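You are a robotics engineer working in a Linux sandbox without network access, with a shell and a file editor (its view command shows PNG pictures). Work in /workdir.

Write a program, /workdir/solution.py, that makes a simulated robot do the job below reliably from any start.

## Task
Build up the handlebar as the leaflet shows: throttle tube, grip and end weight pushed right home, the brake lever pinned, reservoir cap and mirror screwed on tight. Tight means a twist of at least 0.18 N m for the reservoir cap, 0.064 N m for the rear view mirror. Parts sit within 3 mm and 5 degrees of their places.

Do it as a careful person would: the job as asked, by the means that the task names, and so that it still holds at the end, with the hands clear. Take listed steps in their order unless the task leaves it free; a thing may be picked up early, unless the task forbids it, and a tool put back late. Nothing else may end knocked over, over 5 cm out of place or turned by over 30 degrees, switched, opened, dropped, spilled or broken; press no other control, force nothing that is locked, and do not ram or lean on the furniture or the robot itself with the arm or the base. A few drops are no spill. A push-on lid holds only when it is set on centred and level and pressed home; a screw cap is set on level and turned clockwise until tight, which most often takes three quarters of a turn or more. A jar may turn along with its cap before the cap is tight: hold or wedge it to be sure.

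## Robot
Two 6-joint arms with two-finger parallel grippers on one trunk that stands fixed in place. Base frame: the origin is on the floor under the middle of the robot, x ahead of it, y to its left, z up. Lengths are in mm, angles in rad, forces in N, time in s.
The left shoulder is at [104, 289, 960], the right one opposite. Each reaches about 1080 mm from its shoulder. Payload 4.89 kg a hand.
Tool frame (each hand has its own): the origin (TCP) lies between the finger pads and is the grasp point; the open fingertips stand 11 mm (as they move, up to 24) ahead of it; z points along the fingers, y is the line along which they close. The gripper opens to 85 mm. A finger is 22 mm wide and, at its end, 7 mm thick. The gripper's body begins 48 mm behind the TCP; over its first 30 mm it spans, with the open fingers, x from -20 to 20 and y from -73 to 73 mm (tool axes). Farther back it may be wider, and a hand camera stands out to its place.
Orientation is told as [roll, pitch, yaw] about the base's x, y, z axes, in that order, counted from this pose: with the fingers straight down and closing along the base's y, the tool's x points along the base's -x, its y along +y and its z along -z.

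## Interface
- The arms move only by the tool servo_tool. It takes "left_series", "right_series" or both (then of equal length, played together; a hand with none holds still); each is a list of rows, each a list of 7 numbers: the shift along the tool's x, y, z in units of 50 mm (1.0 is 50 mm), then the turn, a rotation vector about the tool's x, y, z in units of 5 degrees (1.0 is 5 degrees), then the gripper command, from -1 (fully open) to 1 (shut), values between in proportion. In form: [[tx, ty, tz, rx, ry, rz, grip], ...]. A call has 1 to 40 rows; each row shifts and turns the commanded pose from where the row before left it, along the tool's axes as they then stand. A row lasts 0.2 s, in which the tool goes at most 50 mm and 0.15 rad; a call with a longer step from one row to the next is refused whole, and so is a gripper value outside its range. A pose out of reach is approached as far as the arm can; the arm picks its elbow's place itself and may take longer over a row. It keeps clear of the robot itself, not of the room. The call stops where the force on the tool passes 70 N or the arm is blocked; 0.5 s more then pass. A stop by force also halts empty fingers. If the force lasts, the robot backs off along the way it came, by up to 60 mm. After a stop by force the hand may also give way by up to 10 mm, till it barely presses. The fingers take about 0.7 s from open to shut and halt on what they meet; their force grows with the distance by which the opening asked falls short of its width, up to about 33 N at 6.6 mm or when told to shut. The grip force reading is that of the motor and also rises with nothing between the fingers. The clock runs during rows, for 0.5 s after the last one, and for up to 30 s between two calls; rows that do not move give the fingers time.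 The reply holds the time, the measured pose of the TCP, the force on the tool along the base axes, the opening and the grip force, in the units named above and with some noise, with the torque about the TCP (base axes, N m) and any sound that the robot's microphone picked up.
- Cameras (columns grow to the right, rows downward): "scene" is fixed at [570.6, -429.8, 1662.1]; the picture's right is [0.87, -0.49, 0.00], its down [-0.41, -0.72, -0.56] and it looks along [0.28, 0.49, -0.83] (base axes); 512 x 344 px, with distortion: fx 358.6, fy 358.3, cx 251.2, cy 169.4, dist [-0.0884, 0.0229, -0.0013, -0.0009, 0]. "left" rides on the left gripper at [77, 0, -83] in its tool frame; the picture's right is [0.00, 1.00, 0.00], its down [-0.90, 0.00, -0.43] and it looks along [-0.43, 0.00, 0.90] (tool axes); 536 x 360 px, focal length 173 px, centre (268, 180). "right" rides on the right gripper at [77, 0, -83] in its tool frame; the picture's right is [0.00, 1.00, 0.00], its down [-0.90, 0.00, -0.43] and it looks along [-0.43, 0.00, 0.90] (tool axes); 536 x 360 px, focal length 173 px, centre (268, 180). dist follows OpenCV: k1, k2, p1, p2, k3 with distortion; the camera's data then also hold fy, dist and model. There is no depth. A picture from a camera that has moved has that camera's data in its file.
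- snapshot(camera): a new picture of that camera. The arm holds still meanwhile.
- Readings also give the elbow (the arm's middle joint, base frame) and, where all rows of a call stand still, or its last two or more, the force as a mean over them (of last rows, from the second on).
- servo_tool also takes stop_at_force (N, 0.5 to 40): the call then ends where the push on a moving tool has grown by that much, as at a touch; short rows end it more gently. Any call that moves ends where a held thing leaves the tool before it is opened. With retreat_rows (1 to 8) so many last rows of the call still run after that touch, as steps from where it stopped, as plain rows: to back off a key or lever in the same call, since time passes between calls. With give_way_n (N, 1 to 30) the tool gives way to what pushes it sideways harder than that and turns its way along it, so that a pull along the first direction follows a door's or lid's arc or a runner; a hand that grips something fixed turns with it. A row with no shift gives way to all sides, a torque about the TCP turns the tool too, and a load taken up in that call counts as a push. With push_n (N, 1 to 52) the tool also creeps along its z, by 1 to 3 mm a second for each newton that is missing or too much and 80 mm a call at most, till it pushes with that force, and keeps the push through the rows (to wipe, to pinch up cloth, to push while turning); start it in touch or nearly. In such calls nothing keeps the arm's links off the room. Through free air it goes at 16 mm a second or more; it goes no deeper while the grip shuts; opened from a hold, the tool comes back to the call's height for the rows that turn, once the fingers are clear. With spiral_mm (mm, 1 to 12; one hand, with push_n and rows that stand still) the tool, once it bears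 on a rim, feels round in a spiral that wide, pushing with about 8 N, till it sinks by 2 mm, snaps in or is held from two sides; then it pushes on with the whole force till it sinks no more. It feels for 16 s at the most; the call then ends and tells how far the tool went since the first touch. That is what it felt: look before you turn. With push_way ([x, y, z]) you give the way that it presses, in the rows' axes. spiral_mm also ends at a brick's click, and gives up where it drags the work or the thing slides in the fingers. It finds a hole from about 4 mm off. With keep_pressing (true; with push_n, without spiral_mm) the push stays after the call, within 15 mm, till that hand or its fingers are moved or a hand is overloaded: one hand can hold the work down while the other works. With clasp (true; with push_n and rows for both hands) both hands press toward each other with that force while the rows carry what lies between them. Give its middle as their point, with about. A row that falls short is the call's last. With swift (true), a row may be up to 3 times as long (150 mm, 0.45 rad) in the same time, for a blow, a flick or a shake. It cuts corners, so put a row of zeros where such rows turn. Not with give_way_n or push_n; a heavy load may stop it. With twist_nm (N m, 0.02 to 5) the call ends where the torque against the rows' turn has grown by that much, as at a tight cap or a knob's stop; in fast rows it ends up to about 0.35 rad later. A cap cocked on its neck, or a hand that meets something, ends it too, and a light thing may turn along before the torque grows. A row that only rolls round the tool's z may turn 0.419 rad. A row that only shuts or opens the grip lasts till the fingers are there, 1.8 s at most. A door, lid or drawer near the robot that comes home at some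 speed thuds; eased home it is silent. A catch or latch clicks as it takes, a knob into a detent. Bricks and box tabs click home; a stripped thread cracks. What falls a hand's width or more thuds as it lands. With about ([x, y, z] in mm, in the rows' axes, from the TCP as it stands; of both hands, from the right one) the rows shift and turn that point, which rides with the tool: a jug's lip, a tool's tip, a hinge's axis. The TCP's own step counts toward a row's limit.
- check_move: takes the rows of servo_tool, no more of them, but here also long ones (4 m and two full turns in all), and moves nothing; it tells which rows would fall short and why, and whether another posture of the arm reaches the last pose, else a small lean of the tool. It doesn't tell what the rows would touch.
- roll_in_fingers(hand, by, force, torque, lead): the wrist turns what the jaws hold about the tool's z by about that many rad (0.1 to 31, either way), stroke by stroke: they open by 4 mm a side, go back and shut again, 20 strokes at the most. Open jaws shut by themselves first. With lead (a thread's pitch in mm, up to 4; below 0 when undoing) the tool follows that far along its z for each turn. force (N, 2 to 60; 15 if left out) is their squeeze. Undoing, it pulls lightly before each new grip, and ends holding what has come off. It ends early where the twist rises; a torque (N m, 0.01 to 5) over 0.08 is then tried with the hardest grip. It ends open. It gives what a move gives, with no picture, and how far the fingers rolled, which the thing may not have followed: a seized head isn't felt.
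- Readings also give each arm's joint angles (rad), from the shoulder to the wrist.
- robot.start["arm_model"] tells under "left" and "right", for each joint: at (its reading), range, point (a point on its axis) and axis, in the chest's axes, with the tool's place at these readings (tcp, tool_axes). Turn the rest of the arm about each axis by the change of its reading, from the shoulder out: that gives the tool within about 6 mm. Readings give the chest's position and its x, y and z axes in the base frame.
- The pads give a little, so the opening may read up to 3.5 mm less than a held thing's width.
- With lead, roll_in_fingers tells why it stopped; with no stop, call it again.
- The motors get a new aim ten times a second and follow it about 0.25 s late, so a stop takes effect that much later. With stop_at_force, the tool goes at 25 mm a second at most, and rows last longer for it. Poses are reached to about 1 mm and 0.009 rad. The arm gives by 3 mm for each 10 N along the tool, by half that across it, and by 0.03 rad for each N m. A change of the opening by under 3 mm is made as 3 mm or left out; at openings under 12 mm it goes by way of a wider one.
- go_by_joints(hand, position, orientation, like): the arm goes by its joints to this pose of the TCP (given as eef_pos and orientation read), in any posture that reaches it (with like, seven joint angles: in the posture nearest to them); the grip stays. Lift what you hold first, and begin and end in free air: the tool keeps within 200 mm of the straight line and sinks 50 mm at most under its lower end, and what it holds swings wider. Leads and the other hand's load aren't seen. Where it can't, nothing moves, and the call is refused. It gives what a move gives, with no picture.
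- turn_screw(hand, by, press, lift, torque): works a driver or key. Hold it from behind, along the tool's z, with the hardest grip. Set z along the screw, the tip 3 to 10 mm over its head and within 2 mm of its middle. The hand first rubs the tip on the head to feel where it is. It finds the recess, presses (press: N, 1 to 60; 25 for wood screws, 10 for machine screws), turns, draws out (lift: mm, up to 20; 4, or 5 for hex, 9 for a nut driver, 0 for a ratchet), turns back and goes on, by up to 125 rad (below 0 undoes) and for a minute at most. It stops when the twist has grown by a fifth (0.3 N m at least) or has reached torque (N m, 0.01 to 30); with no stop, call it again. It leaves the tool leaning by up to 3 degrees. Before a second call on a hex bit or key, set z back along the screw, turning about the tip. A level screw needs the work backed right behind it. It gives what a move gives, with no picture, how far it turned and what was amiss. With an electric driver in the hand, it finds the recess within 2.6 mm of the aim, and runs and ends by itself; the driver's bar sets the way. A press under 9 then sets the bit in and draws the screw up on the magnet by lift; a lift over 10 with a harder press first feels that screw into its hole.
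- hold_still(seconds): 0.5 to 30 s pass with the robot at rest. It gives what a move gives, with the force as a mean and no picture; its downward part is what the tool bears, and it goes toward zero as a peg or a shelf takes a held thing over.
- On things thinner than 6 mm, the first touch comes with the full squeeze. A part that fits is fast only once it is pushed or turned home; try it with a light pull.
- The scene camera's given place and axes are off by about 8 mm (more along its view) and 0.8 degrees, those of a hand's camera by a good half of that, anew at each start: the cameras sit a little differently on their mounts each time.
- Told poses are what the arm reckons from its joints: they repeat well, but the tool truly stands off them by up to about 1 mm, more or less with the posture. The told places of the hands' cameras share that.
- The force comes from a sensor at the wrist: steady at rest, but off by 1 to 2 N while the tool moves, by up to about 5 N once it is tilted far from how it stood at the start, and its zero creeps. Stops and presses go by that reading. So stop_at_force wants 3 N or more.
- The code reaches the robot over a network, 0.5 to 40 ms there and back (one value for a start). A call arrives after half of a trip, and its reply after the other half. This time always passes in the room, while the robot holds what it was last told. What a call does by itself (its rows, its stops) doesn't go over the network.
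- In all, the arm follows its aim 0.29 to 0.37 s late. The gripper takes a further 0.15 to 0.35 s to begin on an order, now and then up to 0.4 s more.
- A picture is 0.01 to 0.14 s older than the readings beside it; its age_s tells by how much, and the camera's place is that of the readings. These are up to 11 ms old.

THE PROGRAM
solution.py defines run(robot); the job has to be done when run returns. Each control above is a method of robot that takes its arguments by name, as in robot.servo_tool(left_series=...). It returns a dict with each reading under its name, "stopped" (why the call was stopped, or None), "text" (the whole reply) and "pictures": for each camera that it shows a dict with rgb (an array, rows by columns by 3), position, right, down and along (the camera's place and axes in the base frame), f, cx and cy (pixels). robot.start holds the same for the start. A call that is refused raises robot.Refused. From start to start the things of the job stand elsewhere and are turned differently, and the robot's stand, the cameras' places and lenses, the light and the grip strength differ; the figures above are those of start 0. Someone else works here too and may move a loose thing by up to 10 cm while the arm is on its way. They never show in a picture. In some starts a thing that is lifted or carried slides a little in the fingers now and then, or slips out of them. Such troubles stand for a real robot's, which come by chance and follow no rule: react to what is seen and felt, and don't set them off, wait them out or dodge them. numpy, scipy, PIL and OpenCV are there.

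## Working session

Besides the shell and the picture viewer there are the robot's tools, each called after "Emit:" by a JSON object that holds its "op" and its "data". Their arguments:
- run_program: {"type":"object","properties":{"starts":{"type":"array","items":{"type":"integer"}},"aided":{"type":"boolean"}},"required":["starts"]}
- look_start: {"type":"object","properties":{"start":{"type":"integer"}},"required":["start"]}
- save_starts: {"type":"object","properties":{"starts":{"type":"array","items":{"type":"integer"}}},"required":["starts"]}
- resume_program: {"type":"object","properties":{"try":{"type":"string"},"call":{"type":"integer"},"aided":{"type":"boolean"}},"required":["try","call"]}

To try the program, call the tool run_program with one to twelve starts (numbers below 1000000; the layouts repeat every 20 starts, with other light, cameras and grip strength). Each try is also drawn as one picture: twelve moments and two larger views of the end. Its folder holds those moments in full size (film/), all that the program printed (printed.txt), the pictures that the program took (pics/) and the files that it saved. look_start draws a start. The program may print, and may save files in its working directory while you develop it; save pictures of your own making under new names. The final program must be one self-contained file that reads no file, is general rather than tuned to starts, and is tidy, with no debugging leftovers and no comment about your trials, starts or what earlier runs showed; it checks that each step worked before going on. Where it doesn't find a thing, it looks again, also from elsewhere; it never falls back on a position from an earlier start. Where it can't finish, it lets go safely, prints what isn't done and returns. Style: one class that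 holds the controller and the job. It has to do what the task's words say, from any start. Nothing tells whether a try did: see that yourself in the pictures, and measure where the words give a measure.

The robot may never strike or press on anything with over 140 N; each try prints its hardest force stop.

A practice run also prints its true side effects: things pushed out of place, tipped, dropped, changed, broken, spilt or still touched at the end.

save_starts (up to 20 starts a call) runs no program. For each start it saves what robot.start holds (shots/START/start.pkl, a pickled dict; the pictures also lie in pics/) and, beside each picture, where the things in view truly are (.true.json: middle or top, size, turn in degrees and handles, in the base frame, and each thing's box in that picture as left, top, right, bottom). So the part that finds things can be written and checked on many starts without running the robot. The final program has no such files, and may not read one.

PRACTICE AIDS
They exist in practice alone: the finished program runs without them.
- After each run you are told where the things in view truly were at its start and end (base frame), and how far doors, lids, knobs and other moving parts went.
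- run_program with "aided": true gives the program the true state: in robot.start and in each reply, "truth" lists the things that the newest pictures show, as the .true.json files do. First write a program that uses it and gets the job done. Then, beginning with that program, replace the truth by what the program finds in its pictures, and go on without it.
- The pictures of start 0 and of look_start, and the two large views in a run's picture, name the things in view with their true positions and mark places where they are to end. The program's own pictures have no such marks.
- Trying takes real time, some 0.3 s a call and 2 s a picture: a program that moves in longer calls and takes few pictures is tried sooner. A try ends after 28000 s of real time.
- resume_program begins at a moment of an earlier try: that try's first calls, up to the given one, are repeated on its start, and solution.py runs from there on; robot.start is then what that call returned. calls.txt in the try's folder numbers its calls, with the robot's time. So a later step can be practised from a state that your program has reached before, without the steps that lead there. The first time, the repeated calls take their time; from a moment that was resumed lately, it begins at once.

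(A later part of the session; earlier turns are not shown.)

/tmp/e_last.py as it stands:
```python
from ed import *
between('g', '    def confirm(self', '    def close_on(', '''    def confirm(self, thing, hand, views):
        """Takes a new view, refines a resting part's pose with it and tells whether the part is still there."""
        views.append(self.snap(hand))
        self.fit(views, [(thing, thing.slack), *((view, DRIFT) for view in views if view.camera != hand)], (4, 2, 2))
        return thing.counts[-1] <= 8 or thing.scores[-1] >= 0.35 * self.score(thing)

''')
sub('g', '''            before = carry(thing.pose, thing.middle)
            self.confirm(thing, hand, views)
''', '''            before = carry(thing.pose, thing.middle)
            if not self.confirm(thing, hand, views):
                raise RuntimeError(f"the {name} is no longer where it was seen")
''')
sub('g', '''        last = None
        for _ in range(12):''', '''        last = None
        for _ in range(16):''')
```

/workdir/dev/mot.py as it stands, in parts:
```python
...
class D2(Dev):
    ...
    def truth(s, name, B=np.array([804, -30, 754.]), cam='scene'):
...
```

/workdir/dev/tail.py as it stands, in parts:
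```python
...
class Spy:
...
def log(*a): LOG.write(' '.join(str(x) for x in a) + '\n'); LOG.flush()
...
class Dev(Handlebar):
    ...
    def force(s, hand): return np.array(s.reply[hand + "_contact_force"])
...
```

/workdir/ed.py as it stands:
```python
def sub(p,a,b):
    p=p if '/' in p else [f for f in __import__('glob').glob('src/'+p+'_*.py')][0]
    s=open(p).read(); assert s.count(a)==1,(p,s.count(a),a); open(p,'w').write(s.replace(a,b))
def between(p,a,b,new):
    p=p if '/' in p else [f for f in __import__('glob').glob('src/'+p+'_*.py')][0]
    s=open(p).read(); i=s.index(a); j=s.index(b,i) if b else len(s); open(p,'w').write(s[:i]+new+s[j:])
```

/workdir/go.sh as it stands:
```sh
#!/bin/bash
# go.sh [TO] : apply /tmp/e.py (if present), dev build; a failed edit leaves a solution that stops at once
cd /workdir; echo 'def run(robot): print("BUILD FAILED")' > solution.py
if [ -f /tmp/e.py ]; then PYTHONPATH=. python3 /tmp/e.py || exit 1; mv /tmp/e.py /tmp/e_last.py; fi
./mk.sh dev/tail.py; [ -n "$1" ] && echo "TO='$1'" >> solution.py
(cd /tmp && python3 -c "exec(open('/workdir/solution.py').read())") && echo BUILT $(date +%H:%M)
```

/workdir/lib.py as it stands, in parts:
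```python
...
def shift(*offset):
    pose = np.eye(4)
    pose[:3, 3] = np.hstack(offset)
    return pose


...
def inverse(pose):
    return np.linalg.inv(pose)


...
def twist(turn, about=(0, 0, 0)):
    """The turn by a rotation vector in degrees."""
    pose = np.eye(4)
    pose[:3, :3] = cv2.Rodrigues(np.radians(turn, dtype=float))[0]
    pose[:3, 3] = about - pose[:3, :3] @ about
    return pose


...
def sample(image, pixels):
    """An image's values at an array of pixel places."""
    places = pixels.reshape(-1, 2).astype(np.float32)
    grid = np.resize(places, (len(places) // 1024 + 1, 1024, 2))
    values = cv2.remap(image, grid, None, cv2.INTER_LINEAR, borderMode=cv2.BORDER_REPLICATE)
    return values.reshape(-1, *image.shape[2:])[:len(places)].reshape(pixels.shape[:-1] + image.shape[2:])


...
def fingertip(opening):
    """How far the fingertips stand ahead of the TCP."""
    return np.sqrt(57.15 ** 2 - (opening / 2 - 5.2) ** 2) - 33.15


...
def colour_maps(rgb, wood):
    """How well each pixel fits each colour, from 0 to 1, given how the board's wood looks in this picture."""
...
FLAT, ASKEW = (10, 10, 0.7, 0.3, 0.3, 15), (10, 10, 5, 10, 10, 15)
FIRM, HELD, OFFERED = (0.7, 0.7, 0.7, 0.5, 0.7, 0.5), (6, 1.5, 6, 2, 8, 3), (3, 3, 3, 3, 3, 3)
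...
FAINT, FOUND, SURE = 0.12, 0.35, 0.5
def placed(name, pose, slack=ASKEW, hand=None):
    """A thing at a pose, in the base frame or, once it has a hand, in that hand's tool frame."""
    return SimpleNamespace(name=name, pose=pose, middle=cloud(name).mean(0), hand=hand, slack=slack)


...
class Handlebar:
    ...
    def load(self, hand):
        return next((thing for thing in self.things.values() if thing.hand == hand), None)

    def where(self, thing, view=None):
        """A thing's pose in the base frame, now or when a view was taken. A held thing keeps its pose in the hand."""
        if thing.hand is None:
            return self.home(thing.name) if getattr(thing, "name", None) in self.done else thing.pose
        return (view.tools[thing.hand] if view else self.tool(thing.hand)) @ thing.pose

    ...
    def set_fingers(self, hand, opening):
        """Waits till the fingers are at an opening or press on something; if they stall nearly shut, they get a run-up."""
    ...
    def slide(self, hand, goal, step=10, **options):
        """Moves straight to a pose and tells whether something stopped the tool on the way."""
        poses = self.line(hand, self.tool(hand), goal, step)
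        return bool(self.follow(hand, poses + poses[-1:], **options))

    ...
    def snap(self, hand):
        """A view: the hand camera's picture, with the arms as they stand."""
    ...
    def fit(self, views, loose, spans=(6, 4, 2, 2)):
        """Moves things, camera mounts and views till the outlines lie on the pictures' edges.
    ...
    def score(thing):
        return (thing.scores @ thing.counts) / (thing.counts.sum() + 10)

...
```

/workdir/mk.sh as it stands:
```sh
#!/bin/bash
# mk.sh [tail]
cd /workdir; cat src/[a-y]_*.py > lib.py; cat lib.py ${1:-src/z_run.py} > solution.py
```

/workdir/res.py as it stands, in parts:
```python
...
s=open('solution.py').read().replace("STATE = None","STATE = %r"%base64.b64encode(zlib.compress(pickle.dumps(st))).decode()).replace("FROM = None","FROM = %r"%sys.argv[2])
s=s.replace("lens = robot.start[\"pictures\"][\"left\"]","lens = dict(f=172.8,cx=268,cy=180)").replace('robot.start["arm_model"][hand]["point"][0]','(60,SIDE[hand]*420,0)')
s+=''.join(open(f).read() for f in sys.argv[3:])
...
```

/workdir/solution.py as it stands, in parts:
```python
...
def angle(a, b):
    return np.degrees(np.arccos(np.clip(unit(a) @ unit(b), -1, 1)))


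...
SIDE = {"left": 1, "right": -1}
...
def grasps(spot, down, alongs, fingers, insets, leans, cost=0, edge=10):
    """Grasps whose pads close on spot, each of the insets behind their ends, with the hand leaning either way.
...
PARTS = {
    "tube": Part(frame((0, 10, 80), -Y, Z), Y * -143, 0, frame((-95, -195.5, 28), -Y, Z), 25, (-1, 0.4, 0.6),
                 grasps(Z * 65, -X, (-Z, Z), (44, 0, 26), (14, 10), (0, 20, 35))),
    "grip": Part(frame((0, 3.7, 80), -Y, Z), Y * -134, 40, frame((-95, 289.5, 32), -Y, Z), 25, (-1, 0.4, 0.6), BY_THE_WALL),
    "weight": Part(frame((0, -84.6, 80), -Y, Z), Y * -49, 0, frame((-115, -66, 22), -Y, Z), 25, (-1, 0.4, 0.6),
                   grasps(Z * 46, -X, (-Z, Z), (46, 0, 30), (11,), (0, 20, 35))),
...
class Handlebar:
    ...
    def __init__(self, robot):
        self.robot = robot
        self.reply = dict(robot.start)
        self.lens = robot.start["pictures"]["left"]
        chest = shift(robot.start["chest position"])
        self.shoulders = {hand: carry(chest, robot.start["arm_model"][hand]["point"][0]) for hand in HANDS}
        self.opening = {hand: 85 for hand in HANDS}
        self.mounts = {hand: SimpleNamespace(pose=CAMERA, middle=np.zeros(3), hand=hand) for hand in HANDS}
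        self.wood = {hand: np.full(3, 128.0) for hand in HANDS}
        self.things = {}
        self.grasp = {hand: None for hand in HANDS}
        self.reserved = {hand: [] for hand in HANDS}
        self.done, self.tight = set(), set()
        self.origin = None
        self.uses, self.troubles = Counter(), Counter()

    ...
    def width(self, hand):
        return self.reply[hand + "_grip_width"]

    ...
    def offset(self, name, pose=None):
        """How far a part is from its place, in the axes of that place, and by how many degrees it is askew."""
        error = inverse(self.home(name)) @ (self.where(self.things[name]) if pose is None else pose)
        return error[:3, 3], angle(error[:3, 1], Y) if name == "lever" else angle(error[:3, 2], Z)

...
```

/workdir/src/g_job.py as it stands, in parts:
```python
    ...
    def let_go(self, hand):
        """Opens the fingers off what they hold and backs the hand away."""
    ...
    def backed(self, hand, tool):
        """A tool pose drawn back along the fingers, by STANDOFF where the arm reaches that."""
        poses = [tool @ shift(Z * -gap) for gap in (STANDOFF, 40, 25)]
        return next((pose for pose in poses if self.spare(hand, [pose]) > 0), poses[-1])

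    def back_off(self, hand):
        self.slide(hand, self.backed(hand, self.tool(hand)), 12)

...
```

View /workdir/v/a.png

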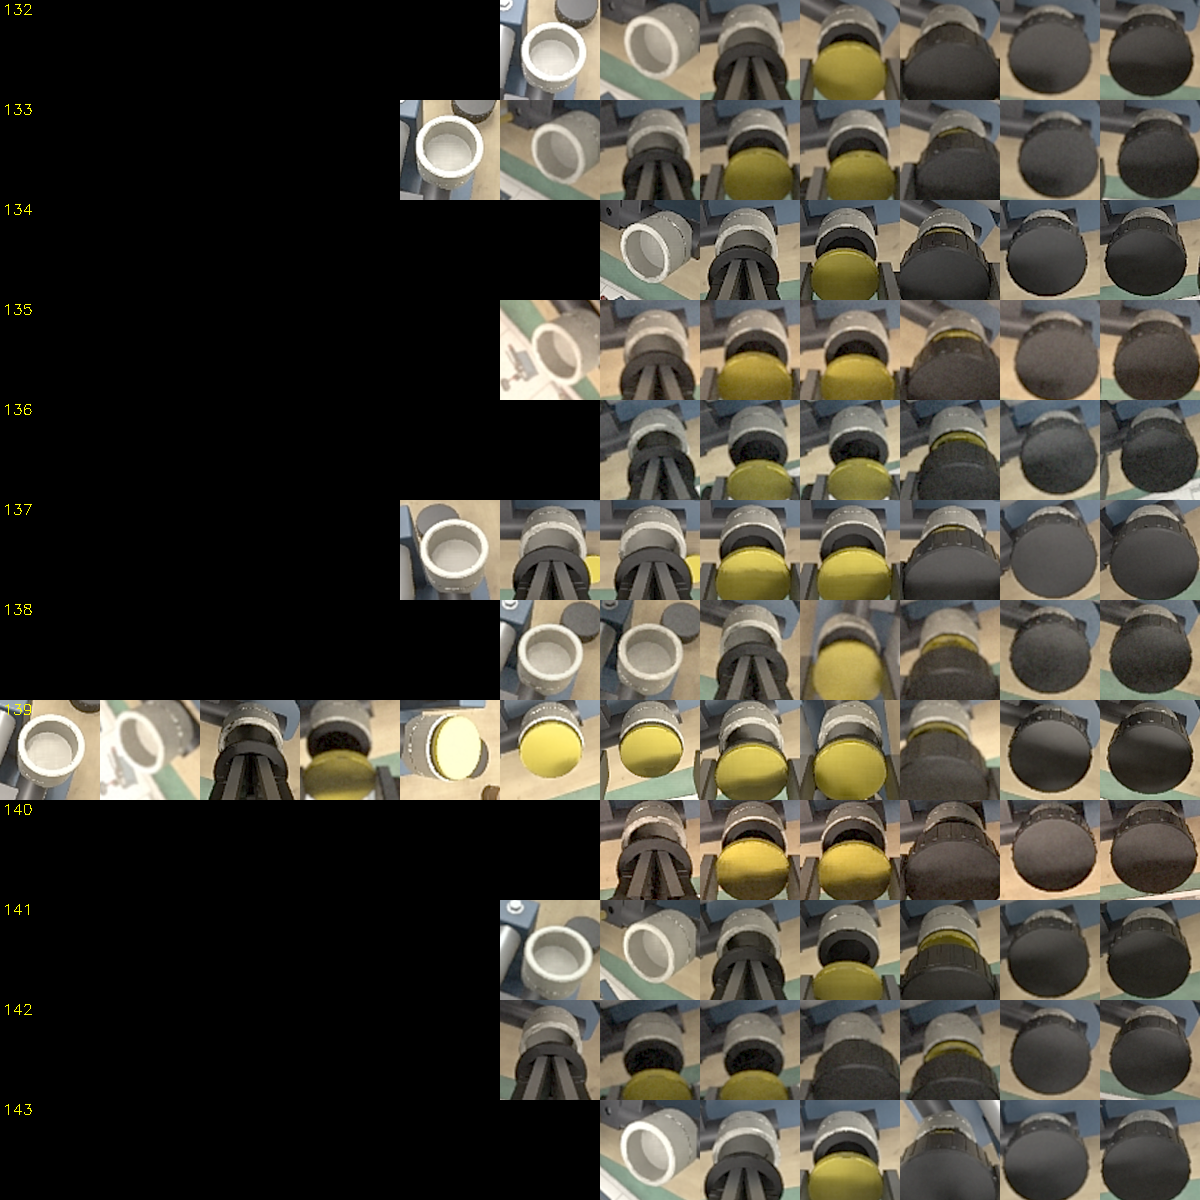

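View /workdir/v/b.png

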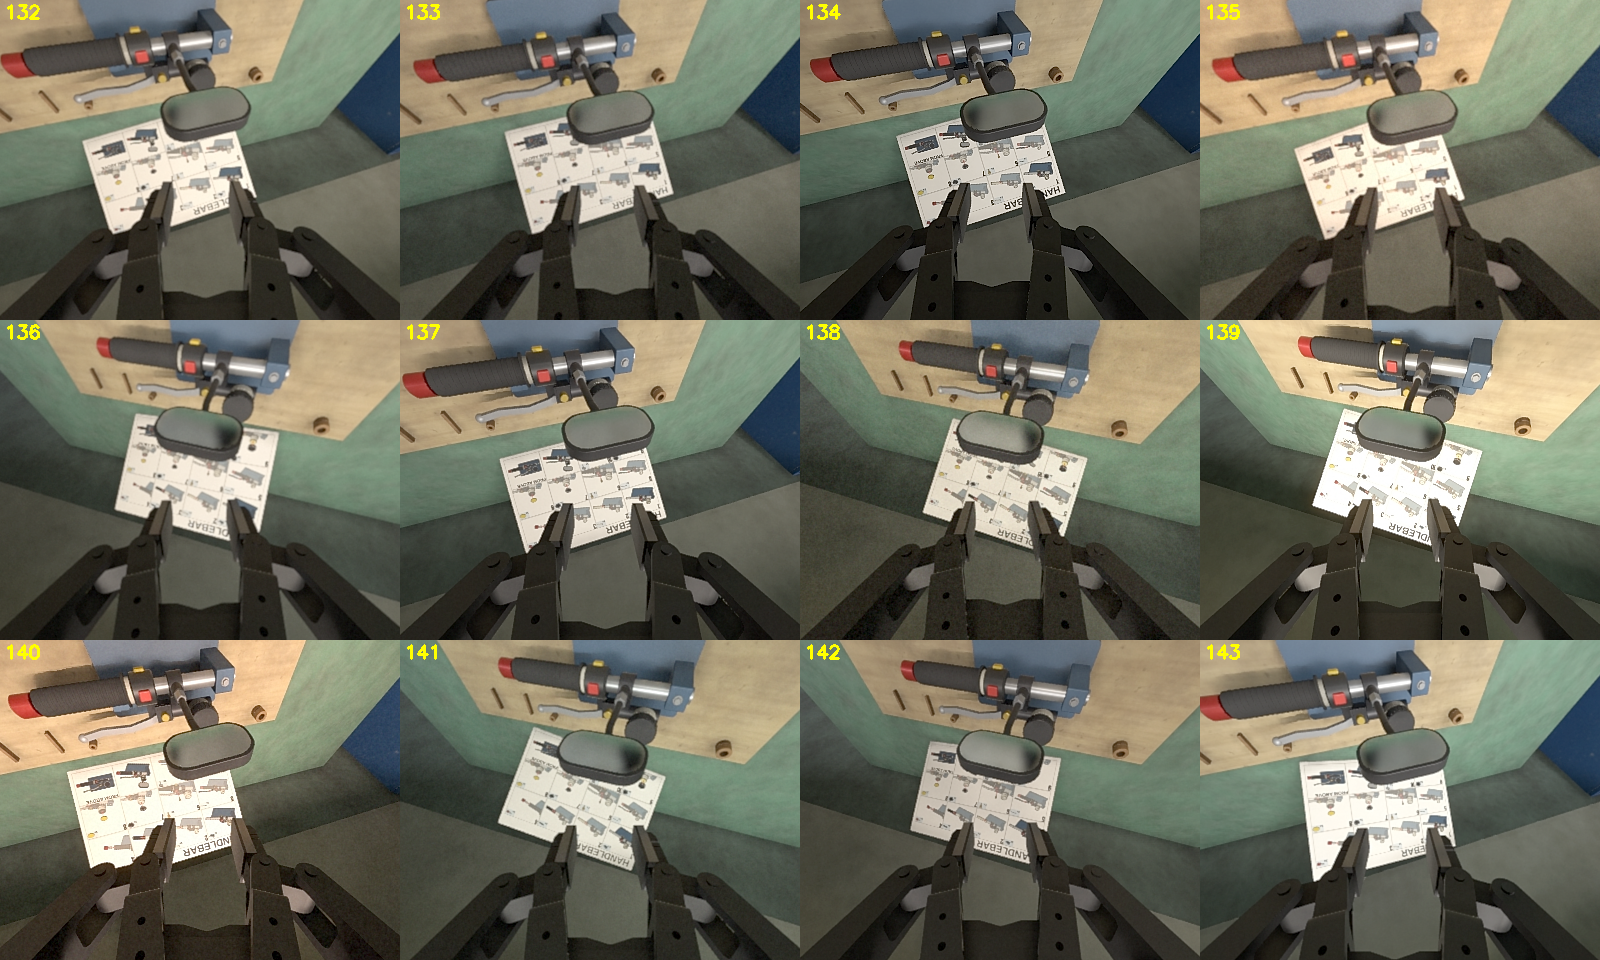

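```bash
cd /workdir; cat > t56.py <<'EOF'
import sys,glob,json,cv2,numpy as np
d=sys.argv[1]; R=np.array(eval(sys.argv[2]),float); lo,hi=map(int,sys.argv[3:5]); rad=float(sys.argv[5]); crops=[]
for f in sorted(glob.glob(f'runs/{d}/pics/*.json')):
    n=int(f.split('/')[-1][:3])
    if not lo<=n<=hi or 'scene' in f: continue
    c=json.load(open(f)); p=R-c['position']; z=p@c['along']
    if z<20 or np.linalg.norm(p)>260: continue
    u=np.array([p@c['right'],p@c['down']])/z*172.8+(268,180)
    if not (0<u[0]<536 and 0<u[1]<360): continue
    im=cv2.imread(f[:-4]+'png'); r=rad*172.8/z; S=65; M=np.array([[S/r,0,S-u[0]*S/r],[0,S/r,S-u[1]*S/r]])
    k=(255*(cv2.warpAffine(im,M,(2*S,2*S),flags=cv2.INTER_CUBIC)/255)**.7).astype(np.uint8); cv2.putText(k,str(n),(2,12),0,.45,(0,0,255),1); crops.append(k)
while len(crops)%12: crops.append(crops[0]*0)
print(len(crops)); cv2.imwrite('v/a.png',np.vstack([np.hstack(crops[i:i+12]) for i in range(0,len(crops),12)]))
EOF
grep roll runs/073_start139/calls.txt; python3 t56.py 073_start139 '(847,-18,868)' 380 720 45
cat > t57.py <<'EOF'
import glob,pickle,re
rows=[]
for d in sorted(glob.glob('runs/06[5-8]_*')+glob.glob('runs/072_*')):
    try: F=[l for l in open(d+'/log.txt') if l.startswith('   F')]
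    except OSError: continue
    V=sorted(glob.glob(d+'/v*.pkl'))
    if not F or not V: continue
    t=[x for x in pickle.load(open(V[-1],'rb'))['reply'].get('truth') or [] if 'mirror' in x['name']]
    if t and t[0]['tilt']<3 and t[0]['centre'][2]>930: rows.append((t[0]['yaw'],eval(F[-1][F[-1].rindex('['):])[2],t[0]['centre'][2]))
from collections import defaultdict
D=defaultdict(list)
for y,m,z in rows: D[y].append(m)
for y in sorted(D): print(y,sorted(D[y]))
EOF
timeout 300 python3 t57.py; tail -32 runs/073_start140/calls.txt | tr '\n' ';'
```

```text
677 1396.3 s roll_in_fingers
678 1435.3 s roll_in_fingers
72
-90.0 [0.22, 0.22, 0.24, 0.25, 0.25, 0.26, 0.26, 0.26, 0.27, 0.27, 0.27, 0.27, 0.27, 0.28, 0.28, 0.28, 0.28, 0.28, 0.28, 0.28, 0.28, 0.28, 0.28, 0.28, 0.29, 0.29, 0.29, 0.29, 0.29, 0.29, 0.3, 0.3, 0.3, 0.3, 0.31, 0.31, 0.32, 0.35]
-89.0 [0.28, 0.3]
455 1041.0 s servo_tool;456 1046.4 s servo_tool;457 1049.4 s servo_tool;458 1051.2 s servo_tool;459 1059.9 s servo_tool;460 1068.6 s servo_tool;461 1071.3 s servo_tool;462 1072.9 s servo_tool;463 1074.8 s servo_tool;464 1080.3 s servo_tool;465 1083.2 s servo_tool;466 1085.1 s servo_tool;467 1093.7 s servo_tool;468 1102.4 s servo_tool;469 1105.1 s servo_tool;470 1107.0 s servo_tool;471 1108.8 s servo_tool;472 1114.3 s servo_tool;473 1117.3 s servo_tool;474 1118.9 s servo_tool;475 1127.6 s servo_tool;476 1132.7 s servo_tool;477 1134.4 s servo_tool;478 1136.1 s servo_tool;479 1138.0 s servo_tool;480 1141.6 s servo_tool;481 1141.6 s snapshot;482 1144.8 s servo_tool;483 1144.8 s snapshot;484 1148.1 s servo_tool;485 1148.1 s snapshot;486 1153.0 s servo_tool;
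```

View /workdir/v/a.png

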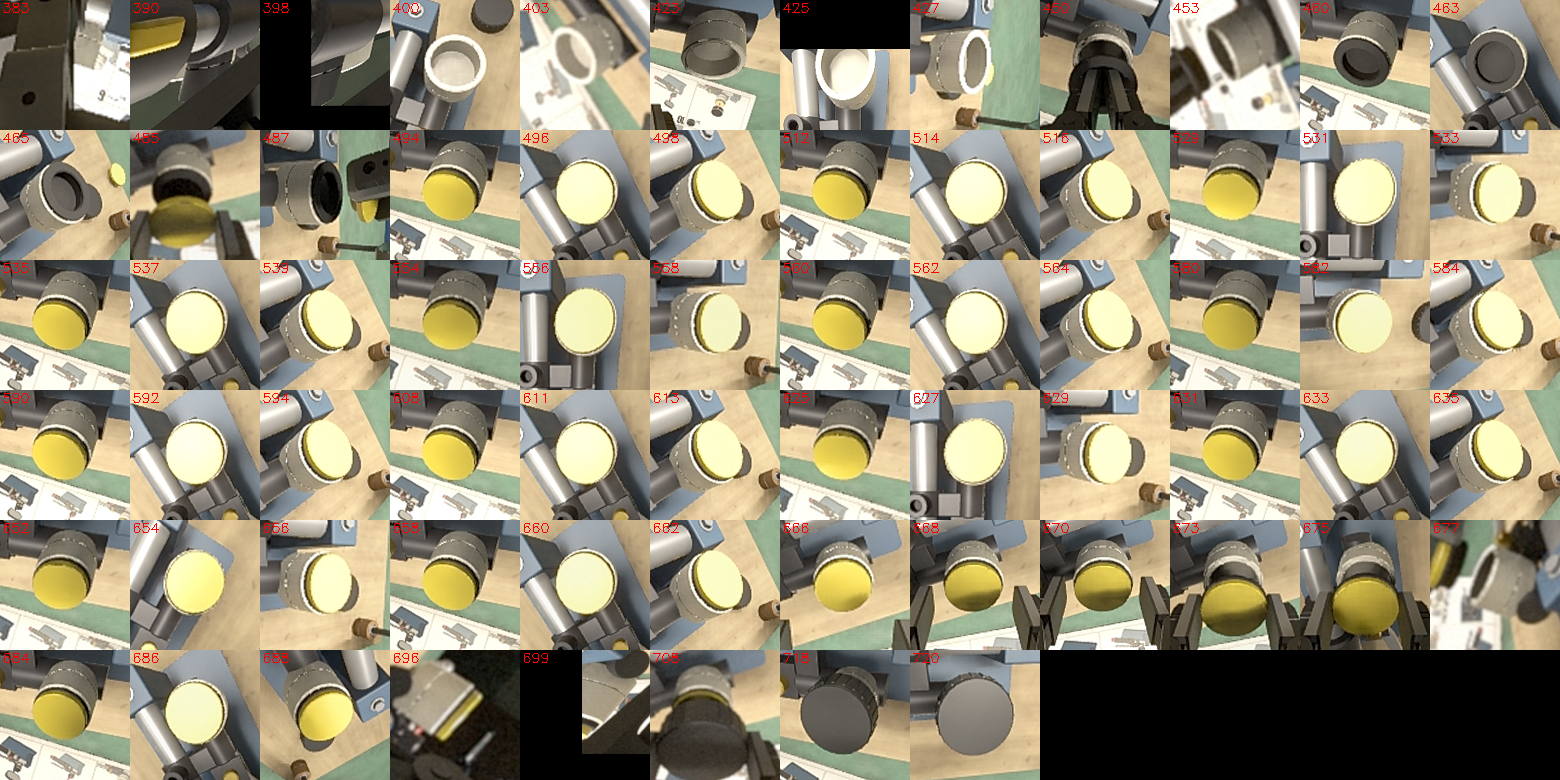

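```bash
cd /workdir; grep -l -i "mirror" runs/0[0-3]*/printed.txt 2>/dev/null | head -30 | tr '\n' ' '; echo; grep -l "twist_nm" dev/*.py | tr '\n' ' '; echo; ls runs | cut -c1-3 | uniq | tr '\n' ' '; python3 - <<'EOF'
exec(open('/workdir/off.py').read())
import json
R=np.array([847,-18,876.])
for n in (494,496,498,537,592,660,686,688):
    f=glob.glob(f'runs/073_start139/pics/{n}_*.json')[0]; c=json.load(open(f)); p=R-c['position']; z=p@c['along']; u=(np.array([p@c['right'],p@c['down']])/z*172.8+(268,180)).astype(int)
    im=cv2.imread(f[:-4]+'png')[:,:,::-1].astype(np.float32)
    G=np.mgrid[660:960:20,-480:220:20,754:755].reshape(3,-1).T-c['position']; Zs=G@c['along']; U=np.c_[G@c['right'],G@c['down']]/Zs[:,None]*172.8+(268,180); ok=(Zs>20)&(abs(U-(268,180))<(260,170)).all(1)
    S=sample(im,U[ok]); S=S[S[:,0]>S[:,2]*1.25]; wood=np.median(S,0)
    m=colour_maps(im,wood); print(n,f[-9:-5],'wood',wood,'plate',im[u[1]-5:u[1]+5,u[0]-5:u[0]+5].mean((0,1)),{k:round(float(v[u[1]-5:u[1]+5,u[0]-5:u[0]+5].mean()),2) for k,v in m.items() if v[u[1],u[0]]>.2 or k=='yellow'})
EOF
```

```text
runs/003_start9/printed.txt runs/005_start9/printed.txt runs/025_start9/printed.txt runs/026_start9/printed.txt runs/027_start9/printed.txt runs/028_start9/printed.txt 
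dev/e20.py dev/e22.py dev/e23.py dev/e24.py 
002 003 004 005 006 007 008 009 010 011 012 013 014 015 016 017 018 019 020 021 022 023 024 025 026 027 028 029 030 031 032 033 034 035 036 037 038 039 040 041 042 043 044 045 046 047 048 049 050 051 052 053 054 055 056 057 058 059 060 061 062 063 064 065 066 067 068 069 070 071 072 073 494 ight wood [195.66 164.2  111.57] plate [205.17 174.51  44.4 ] {'yellow': 1.0}
496 ight wood [122.14 100.18  70.04] plate [254.83 254.82 195.46] {'steel': 0.56, 'white': 1.0, 'yellow': 0.01}
498 ight wood [224.4  187.95 132.61] plate [254.73 254.81 180.49] {'wood': 1.0, 'white': 0.44, 'yellow': 0.03}
537 ight wood [108.98  95.28  67.76] plate [254.84 254.81 192.5 ] {'steel': 0.5, 'white': 1.0, 'yellow': 0.02}
592 ight wood [118.24  99.98  74.49] plate [254.77 254.75 219.08] {'steel': 0.78, 'white': 1.0, 'yellow': 0.01}
660 ight wood [108.8   95.41  66.57] plate [245.94 246.88 186.83] {'steel': 0.57, 'white': 1.0, 'yellow': 0.02}
686 ight wood [152.63 126.04  85.27] plate [246.35 247.33 184.44] {'steel': 0.7, 'white': 1.0, 'yellow': 0.02}
688 ight wood [190.54 159.99 107.8 ] plate [249.56 226.06  82.61] {'yellow': 1.0}
```

View /workdir/runs/073_start137/film.png

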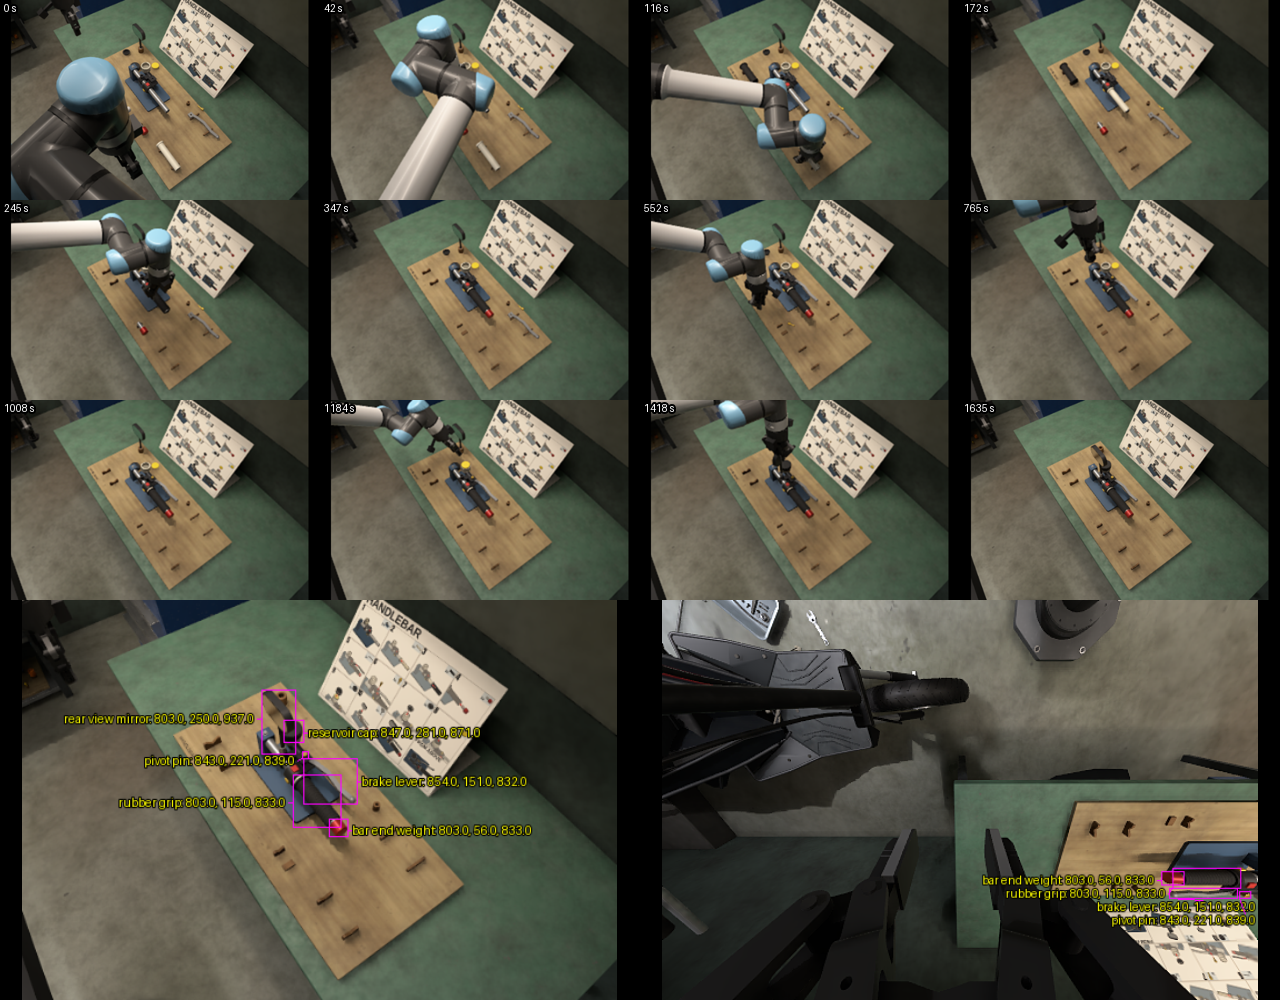

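```bash
cd /workdir; for r in 026 027 028; do echo == $r; cut -c1-170 runs/${r}_start9/printed.txt | tail -22; done; grep -n "twist_nm" -B6 -A10 dev/e24.py | cut -c1-190 | head -50
```

```text
== 026
   TRUE rear view mirror [ -4.  72. 183.] 30.0 0 [103. 264.]
grip left 40 40.0 0.0 [0.3 0.1 0.4] 481.6
   TRUE rear view mirror [ -4.  72. 183.] 30.0 0 [103. 264.]
grip left 0 16.1 38.6 [-0.1  0.2  0.6] 487.7
regrip t=487.7 [  0.4  73.8 240.2] [ 0.23  0.   30.02] F [-0.1  0.2  0.6] M [-0.02, -0.02, 0.02] w 16.1 38.6 []
turn t=490.0 [  0.4  73.4 240. ] [  0.11   0.11 -29.79] F [-0.2  0.   0.5] M [-0.02, -0.01, 0.03] w 16.1 38.9 []
   TRUE rear view mirror [ -4.  77. 183.] -30.0 0 [102. 263.]
turn t=492.4 [  0.1  73.3 239.7] [  0.11   0.   -90.3 ] F [-3.3 -2.   0.4] M [-0.03, -0.02, 0.06] w 16.1 39.1 []
   TRUE rear view mirror [  0.  79. 183.] -90.0 0 [102. 263.]
turn t=494.0 [  0.3  74.7 239.6] [   0.     -0.11 -113.79] F [0.4 2.6 0. ] M [-0.09, 0.01, 0.01] w 16.1 38.7 ['stopped in row 6 (left hand): the torque grew by the amount
   TRUE rear view mirror [  2.  79. 183.] -113.0 0 [102. 263.]
more t=494.8 [  0.3  74.7 239.6] [   0.     -0.11 -114.02] F [0.  1.2 0.2] M [-0.02, 0.0, 0.1] w 16.1 38.9 ['stopped in row 2 (left hand): the torque grew by the amount a
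   TRUE rear view mirror [  2.  79. 183.] -113.0 0 [102. 263.]
more t=495.7 [  0.3  74.7 239.6] [   0.     -0.11 -113.9 ] F [0.2 0.4 0.4] M [-0.01, 0.02, 0.09] w 16.1 38.9 ['stopped in row 2 (left hand): the torque grew by the amount
   TRUE rear view mirror [  2.  79. 183.] -113.0 0 [102. 263.]
more t=496.7 [  0.3  74.7 239.6] [   0.     -0.11 -113.9 ] F [-0.1  0.2  0.3] M [0.0, -0.04, 0.04] w 16.1 38.8 ['stopped in row 2 (left hand): the torque grew by the amou
   TRUE rear view mirror [  2.  79. 183.] -113.0 0 [102. 263.]
grip left 40 40.5 0.1 [0.  0.1 0.5] 498.1
   TRUE rear view mirror [  2.  79. 183.] -113.0 0 [102. 263.]
   TRUE handlebar [15. 26. 58.] -90.0 0 [  0. 116.]
   TRUE handlebar board [0. 0. 7.] -90.0 0 [-14.  29.]
   TRUE handlebar leaflet [338.  48. 119.] -79.0 0 [-14. 251.]
== 027
   TRUE rear view mirror [  5.  77. 183.] -149.0 0 [103. 264.]
grip left 40 40.0 0.0 [0.  0.2 0.2] 508.3
grip left 0 16.1 38.9 [0.  0.6 0.6] 514.4
turn 1229.4 t=518.1 [  0.5  74.1 244.7] [-0.11  0.17  0.46] F [0.  0.5 0.5] M [-0.07, -0.01, 0.04] w 16.1 38.4 []
turn 1259.4 t=521.8 [  0.5  74.  244.6] [ -0.11   0.23 -29.51] F [-0.2  0.2  0.8] M [0.0, -0.03, 0.03] w 16.1 38.8 []
turn 1289.3 t=525.5 [  0.4  74.  244.5] [ -0.11   0.17 -59.47] F [-0.3  0.2  0.3] M [-0.01, -0.07, 0.04] w 16.1 38.4 []
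turn 1319.3 t=529.2 [ -0.1  74.1 244.5] [ -0.11   0.17 -89.44] F [ 0.6 -0.6  0.3] M [0.24, -0.04, 0.03] w 16.1 38.6 []
turn 1349.1 t=533.0 [ -0.2  74.1 244.4] [  -0.11    0.06 -119.29] F [ 0.6 -0.5  0.8] M [0.22, -0.04, 0.04] w 16.1 38.7 []
turn 1379.3 t=538.3 [ -0.2  74.1 244.3] [  -0.11    0.11 -149.48] F [0.1 0.2 0.2] M [-0.03, -0.01, 0.15] w 16.1 38.4 []
   TRUE rear view mirror [ -4.  72. 183.] 31.0 0 [102. 263.]
grip left 40 40.0 0.0 [0.1 0.2 0.2] 539.8
grip left 0 16.1 39.0 [0.2 0.2 0.4] 545.7
turn 1380.7 t=546.7 [  0.5  74.5 243.7] [ 0.11  0.17 29.11] F [0.  0.5 0.4] M [-0.03, -0.02, -0.02] w 16.1 38.7 ['stopped in row 3 (left hand): the torque grew by the amo
   TRUE rear view mirror [ -4.  72. 183.] 30.0 0 [102. 263.]
more t=547.9 [  0.6  74.5 243.7] [ 0.11  0.17 29.22] F [-0.2 -0.1  0.6] M [-0.01, 0.0, 0.54] w 16.1 38.5 []
   TRUE rear view mirror [ -4.  72. 183.] 30.0 0 [102. 263.]
more t=549.0 [  0.6  74.5 243.7] [ 0.11  0.17 28.93] F [-0.2  0.1  0.6] M [-0.03, -0.01, 0.81] w 16.1 39.3 []
   TRUE rear view mirror [ -4.  72. 183.] 30.0 0 [102. 263.]
more t=550.2 [  0.6  74.6 243.7] [ 0.    0.23 28.3 ] F [ 0.  -0.1  0.6] M [-0.02, 0.0, 1.16] w 16.3 38.6 []
   TRUE rear view mirror [ -4.  72. 183.] 30.0 0 [102. 263.]
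grip left 40 40.5 0.0 [-0.1  0.1  0.4] 551.7
   TRUE rear view mirror [ -4.  72. 183.] 30.0 0 [102. 263.]
== 028
obs t=6.8 [-204.3  -79.2  335.9] [ -0.29 -60.1   90.13] F [-0.8  4.1  1.4] M [-0.49, -0.08, -0.18] w 85.1 0.1 []
grip left 85 85.1 0.1 [ 0.2  0.1 -0.1] 8.6
grip left 85 85.1 0.1 [0.1 0.1 0.3] 12.6
grip left 30 29.9 0.0 [0.3 0.1 0.3] 15.1
grip left 0 0.0 30.3 [ 0.4 -0.1  0. ] 23.0
{'stopped': None, 'text': 'every row is in reach', 'every row is in reach': '', 'truth': [{'name': 'throttle tube', 'centre': [709.0, -288.0, 782.0], 'size': [34.0, 34.0,
3-    d.go(h, B + [0.4, 74, 260], R); d.truth('mirror', cam='left')
4-    d.go(h, B + [0.4, 74, 220], R, step=1, stop_at_force=3); d.say(h, 'down'); d.truth('mirror', cam='left')
5-    d.still(h, 5, push_n=5); d.say(h, 'push'); d.truth('mirror', cam='left')
6-    tot = 0; a0 = 150
7-    def turn(deg, per):
8-        n = int(round(deg / per)); y0 = np.degrees(d.rd[h + '_orientation'][2])
9:        o = d.servo(h, [[0, 0, 0, 0, 0, per / 5, 1]] * n, twist_nm=0.12); y1 = np.degrees(d.rd[h + '_orientation'][2])
10-        return (y0 - y1 + 5) % 360 - 5, o['stopped']
11-    a, st = turn(300, 15); tot += a; d.say(h, f'turn {tot:.1f}')
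12-    for k in range(8):
13-        p, R = d.pose(h); d.width(h, 40)
14-        d.go(h, p + [0, 0, 55], R); d.servo(h, [[0, 0, 0, 0, 0, -4.5, d.grip[h]]] * 8); R = d.pose(h)[1]; d.go(h, [B[0], B[1] + 74, p[2]], R); d.width(h, 0)
15-        if tot < 800: a, st = turn(180, 15); tot += a; d.say(h, f'turn {tot:.1f}')
16-        else:
17-            for j in range(6):
18-                a, st = turn(30, 2); tot += a; d.say(h, f'turn {tot:.1f}')
19-                if st: break
```

```bash
cd /workdir; python3 - <<'EOF'
import glob,json,cv2,numpy as np
F=[f for f in sorted(glob.glob('runs/073_start137/pics/*.json')) if 330<=int(f.split('/')[-1][:3])<=590]
ims=[]
for f in F:
    c=json.load(open(f))
    if c['position'][2]>1040: continue
    im=cv2.imread(f[:-4]+'png'); k=cv2.resize((255*(im[70:290,140:396]/255)**.7).astype(np.uint8),(160,138),interpolation=cv2.INTER_AREA)
    p=np.array(c['position']); a=np.array(c['along']); t=p+a*(760-p[2])/a[2]
    cv2.putText(k,f"{f.split('/')[-1][:3]} {t[0]:.0f},{t[1]:.0f}",(2,12),0,.42,(0,0,255),1); ims.append(k)
while len(ims)%10: ims.append(ims[0]*0)
cv2.imwrite('v/a.png',np.vstack([np.hstack(ims[i:i+10]) for i in range(0,len(ims),10)]))
EOF
```

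```text
(no output)
```

View /workdir/v/a.png

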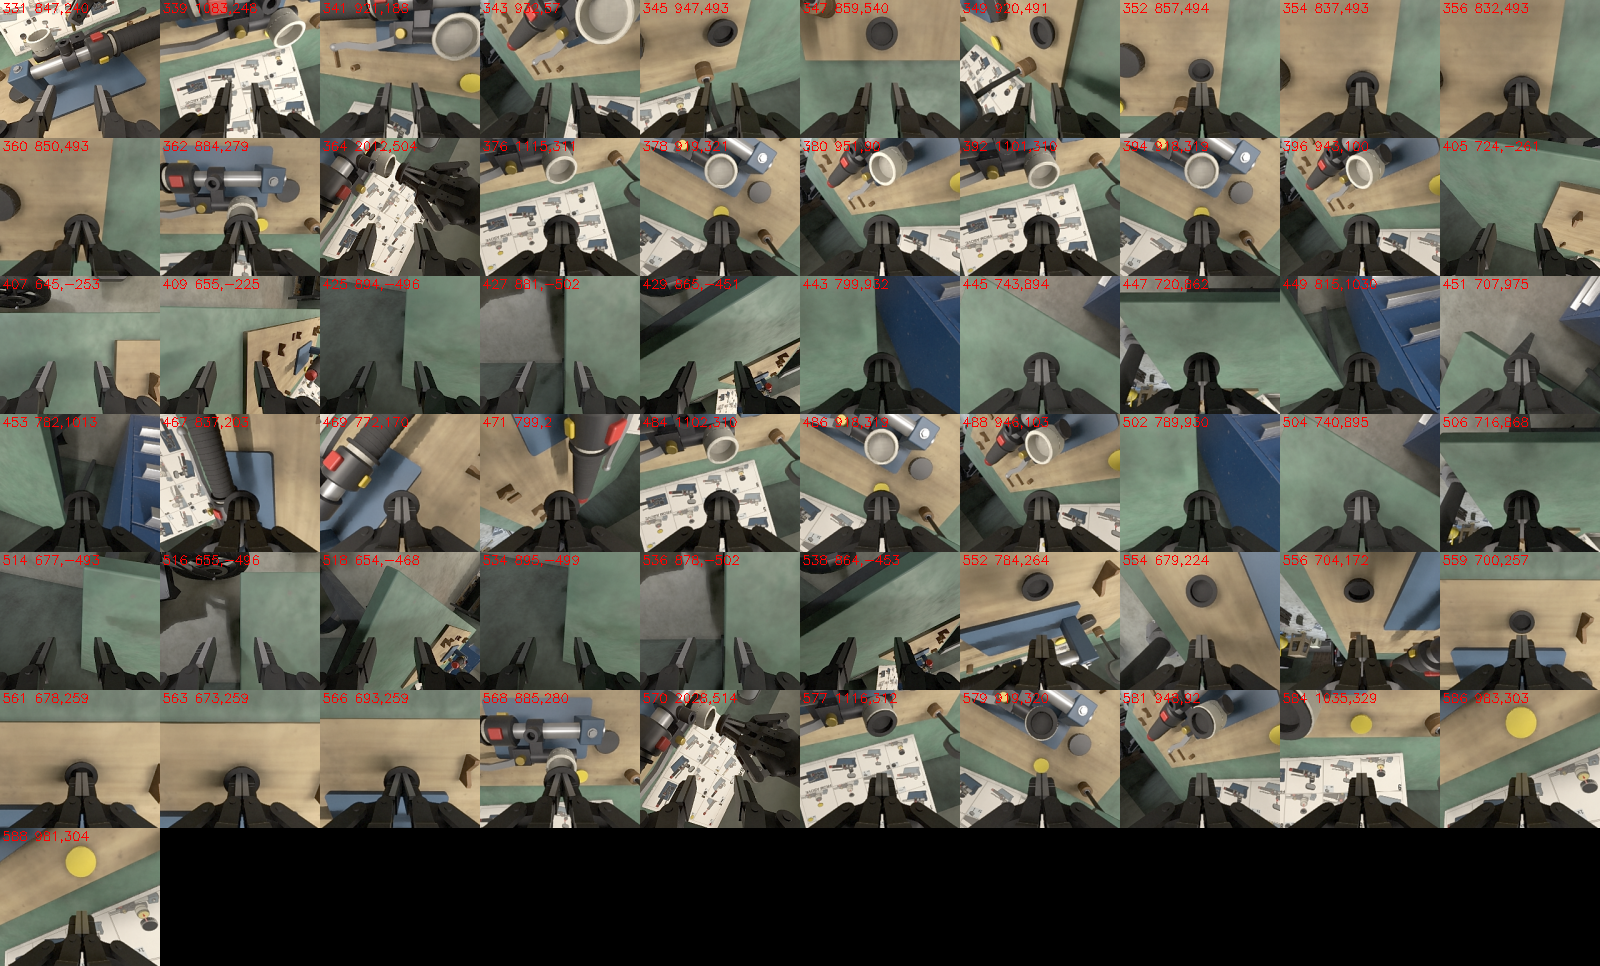

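```bash
cd /workdir; python3 - <<'EOF'
import glob
P=sorted(glob.glob('runs/073_start137/pics/*.png'))[3:]; C=[l.split() for l in open('runs/073_start137/calls.txt')]
S=[int(c[0]) for c in C if c[-1]=='snapshot']; print(len(P),len(S))
for p,s in zip(P,S):
    if 358<=int(p.split('/')[-1][:3])<=378: print(p[-14:],s)
    if p.split('/')[-1][:3]=='364': a=s
print([' '.join(c) for c in C[a-2:a+14]])
EOF
cat > /tmp/e.py <<'EOF'
from ed import *
between('g', '    def let_go(self, hand):', '    def backed(', '''    def let_go(self, hand):
        """Opens the fingers off what they hold and backs the hand away."""
        thing, grasp, tool = self.load(hand), self.grasp[hand], self.tool(hand)
        if thing:
            thing.pose, thing.hand, thing.slack = self.where(thing), None, ASKEW
        if grasp:
            self.set_fingers(hand, grasp.opening)
            self.grasp[hand] = None
        self.back_off(hand)
        if thing and grasp.opening < grasp.squeeze:
            self.strip(hand, thing, tool)

    def strip(self, hand, thing, tool):
        """A part that was held from inside may cling to the fingertips: it is set back, and they are rocked out of it."""
        for lean in (10, -10, 18, -18):
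            clinging = placed(thing.name, inverse(tool) @ thing.pose, HELD, hand)
            self.fit([self.snap(hand)], [(clinging, HELD)], (5, 3, 2))
            if self.score(clinging) < FOUND:
                return
            self.slide(hand, tool, 4, stop_at_force=6)
            self.slide(hand, shift(Z * 2) @ self.tool(hand) @ twist(Y * lean, Z * fingertip(0)), 4)
            self.back_off(hand)
        raise RuntimeError(f"the {thing.name} clings to the fingers")

''')
EOF
./go.sh
```

```text
254 254
s/360_left.png 318
s/362_left.png 320
/364_right.png 322
s/376_left.png 333
s/378_left.png 335
['321 694.1 s servo_tool', '322 694.1 s snapshot', '323 696.2 s servo_tool', '324 699.0 s servo_tool', '325 704.8 s servo_tool', '326 705.8 s servo_tool', '327 707.6 s servo_tool', '328 713.4 s servo_tool', '329 714.4 s servo_tool', '330 716.2 s servo_tool', '331 720.7 s servo_tool', '332 722.8 s servo_tool', '333 722.8 s snapshot', '334 725.6 s servo_tool', '335 725.6 s snapshot', '336 728.7 s servo_tool']
BUILT 12:37
```

```bash
cd /workdir; cat > dev/cling.py <<'EOF'

def run(robot):
    h = Dev(Spy(robot)); h.robot.moved = 0; B = shift(803.5, 170, 754); hand = 'left'
    h.things.update({n: placed(n, B) for n in ('board', 'bench', 'holders', 'jig')})
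    g = PARTS['diaphragm'].grasps[1]; T = h.tool(hand); h.grasp[hand] = g; h.opening[hand] = g.squeeze
    g = min(PARTS['diaphragm'].grasps, key=lambda g: angle((T @ inverse(g.pose))[:3, 2], Z)); h.grasp[hand] = g
    h.things['diaphragm'] = placed('diaphragm', inverse(g.pose), HELD, hand); h.cur = 'diaphragm'
    print('start', T[:3, 3], T[:3, 2], h.width(hand), h.reply['left_finger_force'], h.force(hand), h.offset('diaphragm'))
    f0, s0 = h.follow, h.score
    def follow(hand, poses, **k):
        r = f0(hand, poses, **k); print(f"  {h.reply['time_s']:.1f} order {h.opening[hand]} z {h.tool(hand)[2, 3]:.1f} w {h.width(hand)} ff {h.reply['left_finger_force']} F {h.force(hand)}", (r or '')[:30]); return r
    def score(t):
        print('score', round(s0(t), 2), t.counts, h.robot.truth.get('diaphragm', (0, {}))[1].get('centre')); return s0(t)
    h.follow, h.score = follow, score
    try: EXPERIMENT(h, hand)
    except Exception: print(traceback.format_exc()[-400:])
def EXPERIMENT(h, hand): h.let_go(hand)
EOF
cat > mkcling.sh <<'EOF'
cd /workdir; ./mk.sh dev/tail.py; cat dev/cling.py $1 >> solution.py
python3 - <<'P'
s=open('solution.py').read().replace("lens = robot.start[\"pictures\"][\"left\"]","lens = dict(f=172.8,cx=268,cy=180)").replace('robot.start["arm_model"][hand]["point"][0]','(60,SIDE[hand]*420,0)')
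open('solution.py','w').write(s)
P
EOF
bash mkcling.sh; cat > t58.py <<'EOF'
exec(open('t19.py').read())
import re
out=[]
for d in sorted(glob.glob('runs/072_*')+glob.glob('runs/067_*')):
    run=d[5:]; L=open(d+'/log.txt').read()
    for m in re.finditer(r'v(\d+) \d+s\] diaphragm (take|let_go)',L):
        i=int(m[1])+(-2 if m[2]=='take' else 1); h,v=load(run,i)
        if h.width(v.camera)>3: continue
        sc=[]
        for g in PARTS['diaphragm'].grasps:
            t=placed('diaphragm',inverse(g.pose),HELD,v.camera); h.fit([v],[(t,HELD)],(5,3,2)); sc.append(h.score(t))
        out.append((m[2],round(max(sc),2)))
print(sorted(out))
EOF
(timeout 900 python3 t58.py > /tmp/t58.txt 2>&1 &)
```

```text
(no output)
```

Emit:
{"op": "resume_program", "data": {"try": "073_start137", "call": 324, "aided": true}}

```text
start 137: the program ran to its end; ended at 702 s after 3 calls; force stops 0; side effects: none; picture: runs/074_start137/film.png
truly, at the start (base frame, mm): throttle tube middle [709.0, -88.0, 782.0], turned -39.0 degrees; rubber grip middle [709.0, 400.0, 786.0], turned -119.0 degrees; bar end weight middle [689.0, 74.0, 776.0], turned -93.0 degrees; brake lever middle [911.0, -65.0, 770.0], turned -90.0 degrees; pivot pin middle [962.0, 12.0, 760.0], turned 13.0 degrees; rubber diaphragm middle [858.0, 494.0, 760.0], turned -73.0 degrees; diaphragm plate middle [932.0, 330.0, 759.0], turned 178.0 degrees; reservoir cap middle [842.0, 380.0, 763.0], turned 90.0 degrees; rear view mirror middle [929.0, 465.0, 835.0], turned -90.0 degrees; handlebar middle [819.0, 196.0, 812.0], turned -90.0 degrees
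truly, at the end (base frame, mm): throttle tube middle [804.0, 117.0, 833.0], turned 158.0 degrees; rubber grip middle [804.0, 114.0, 833.0], turned 144.0 degrees; bar end weight middle [804.0, 55.0, 833.0], turned 90.0 degrees; brake lever middle [855.0, 150.0, 832.0], turned -91.0 degrees; pivot pin middle [844.0, 220.0, 839.0], turned 75.0 degrees; rubber diaphragm middle [848.0, 280.0, 867.0], turned -73.0 degrees; diaphragm plate middle [932.0, 330.0, 759.0], turned 178.0 degrees; reservoir cap middle [842.0, 380.0, 763.0], turned 90.0 degrees; rear view mirror middle [929.0, 465.0, 835.0], turned -90.0 degrees; handlebar middle [819.0, 196.0, 812.0], turned -90.0 degrees; handlebar board middle [804.0, 170.0, 761.0], turned -90.0 degrees; handlebar leaflet middle [1140.0, 234.0, 873.0], turned -87.0 degrees
start [848.7 280.1 889.4] [-0. -0. -1.] 10.9 0.0 [ 1.5 -1.4  4.9] (array([ 1.2, -0.1,  1.4]), np.float64(0.4010704565912122))
  700.8 order 0 z 887.9 w 0.0 ff 12.1 F [-0.7 -0.9  3.4] 
  701.8 order 0 z 913.9 w 0.0 ff 17.8 F [ 0.2 -1.  -0.7] stopped in row 3 (left hand): 
score 0.13 [59.] [848.0, 280.0, 867.0]
```

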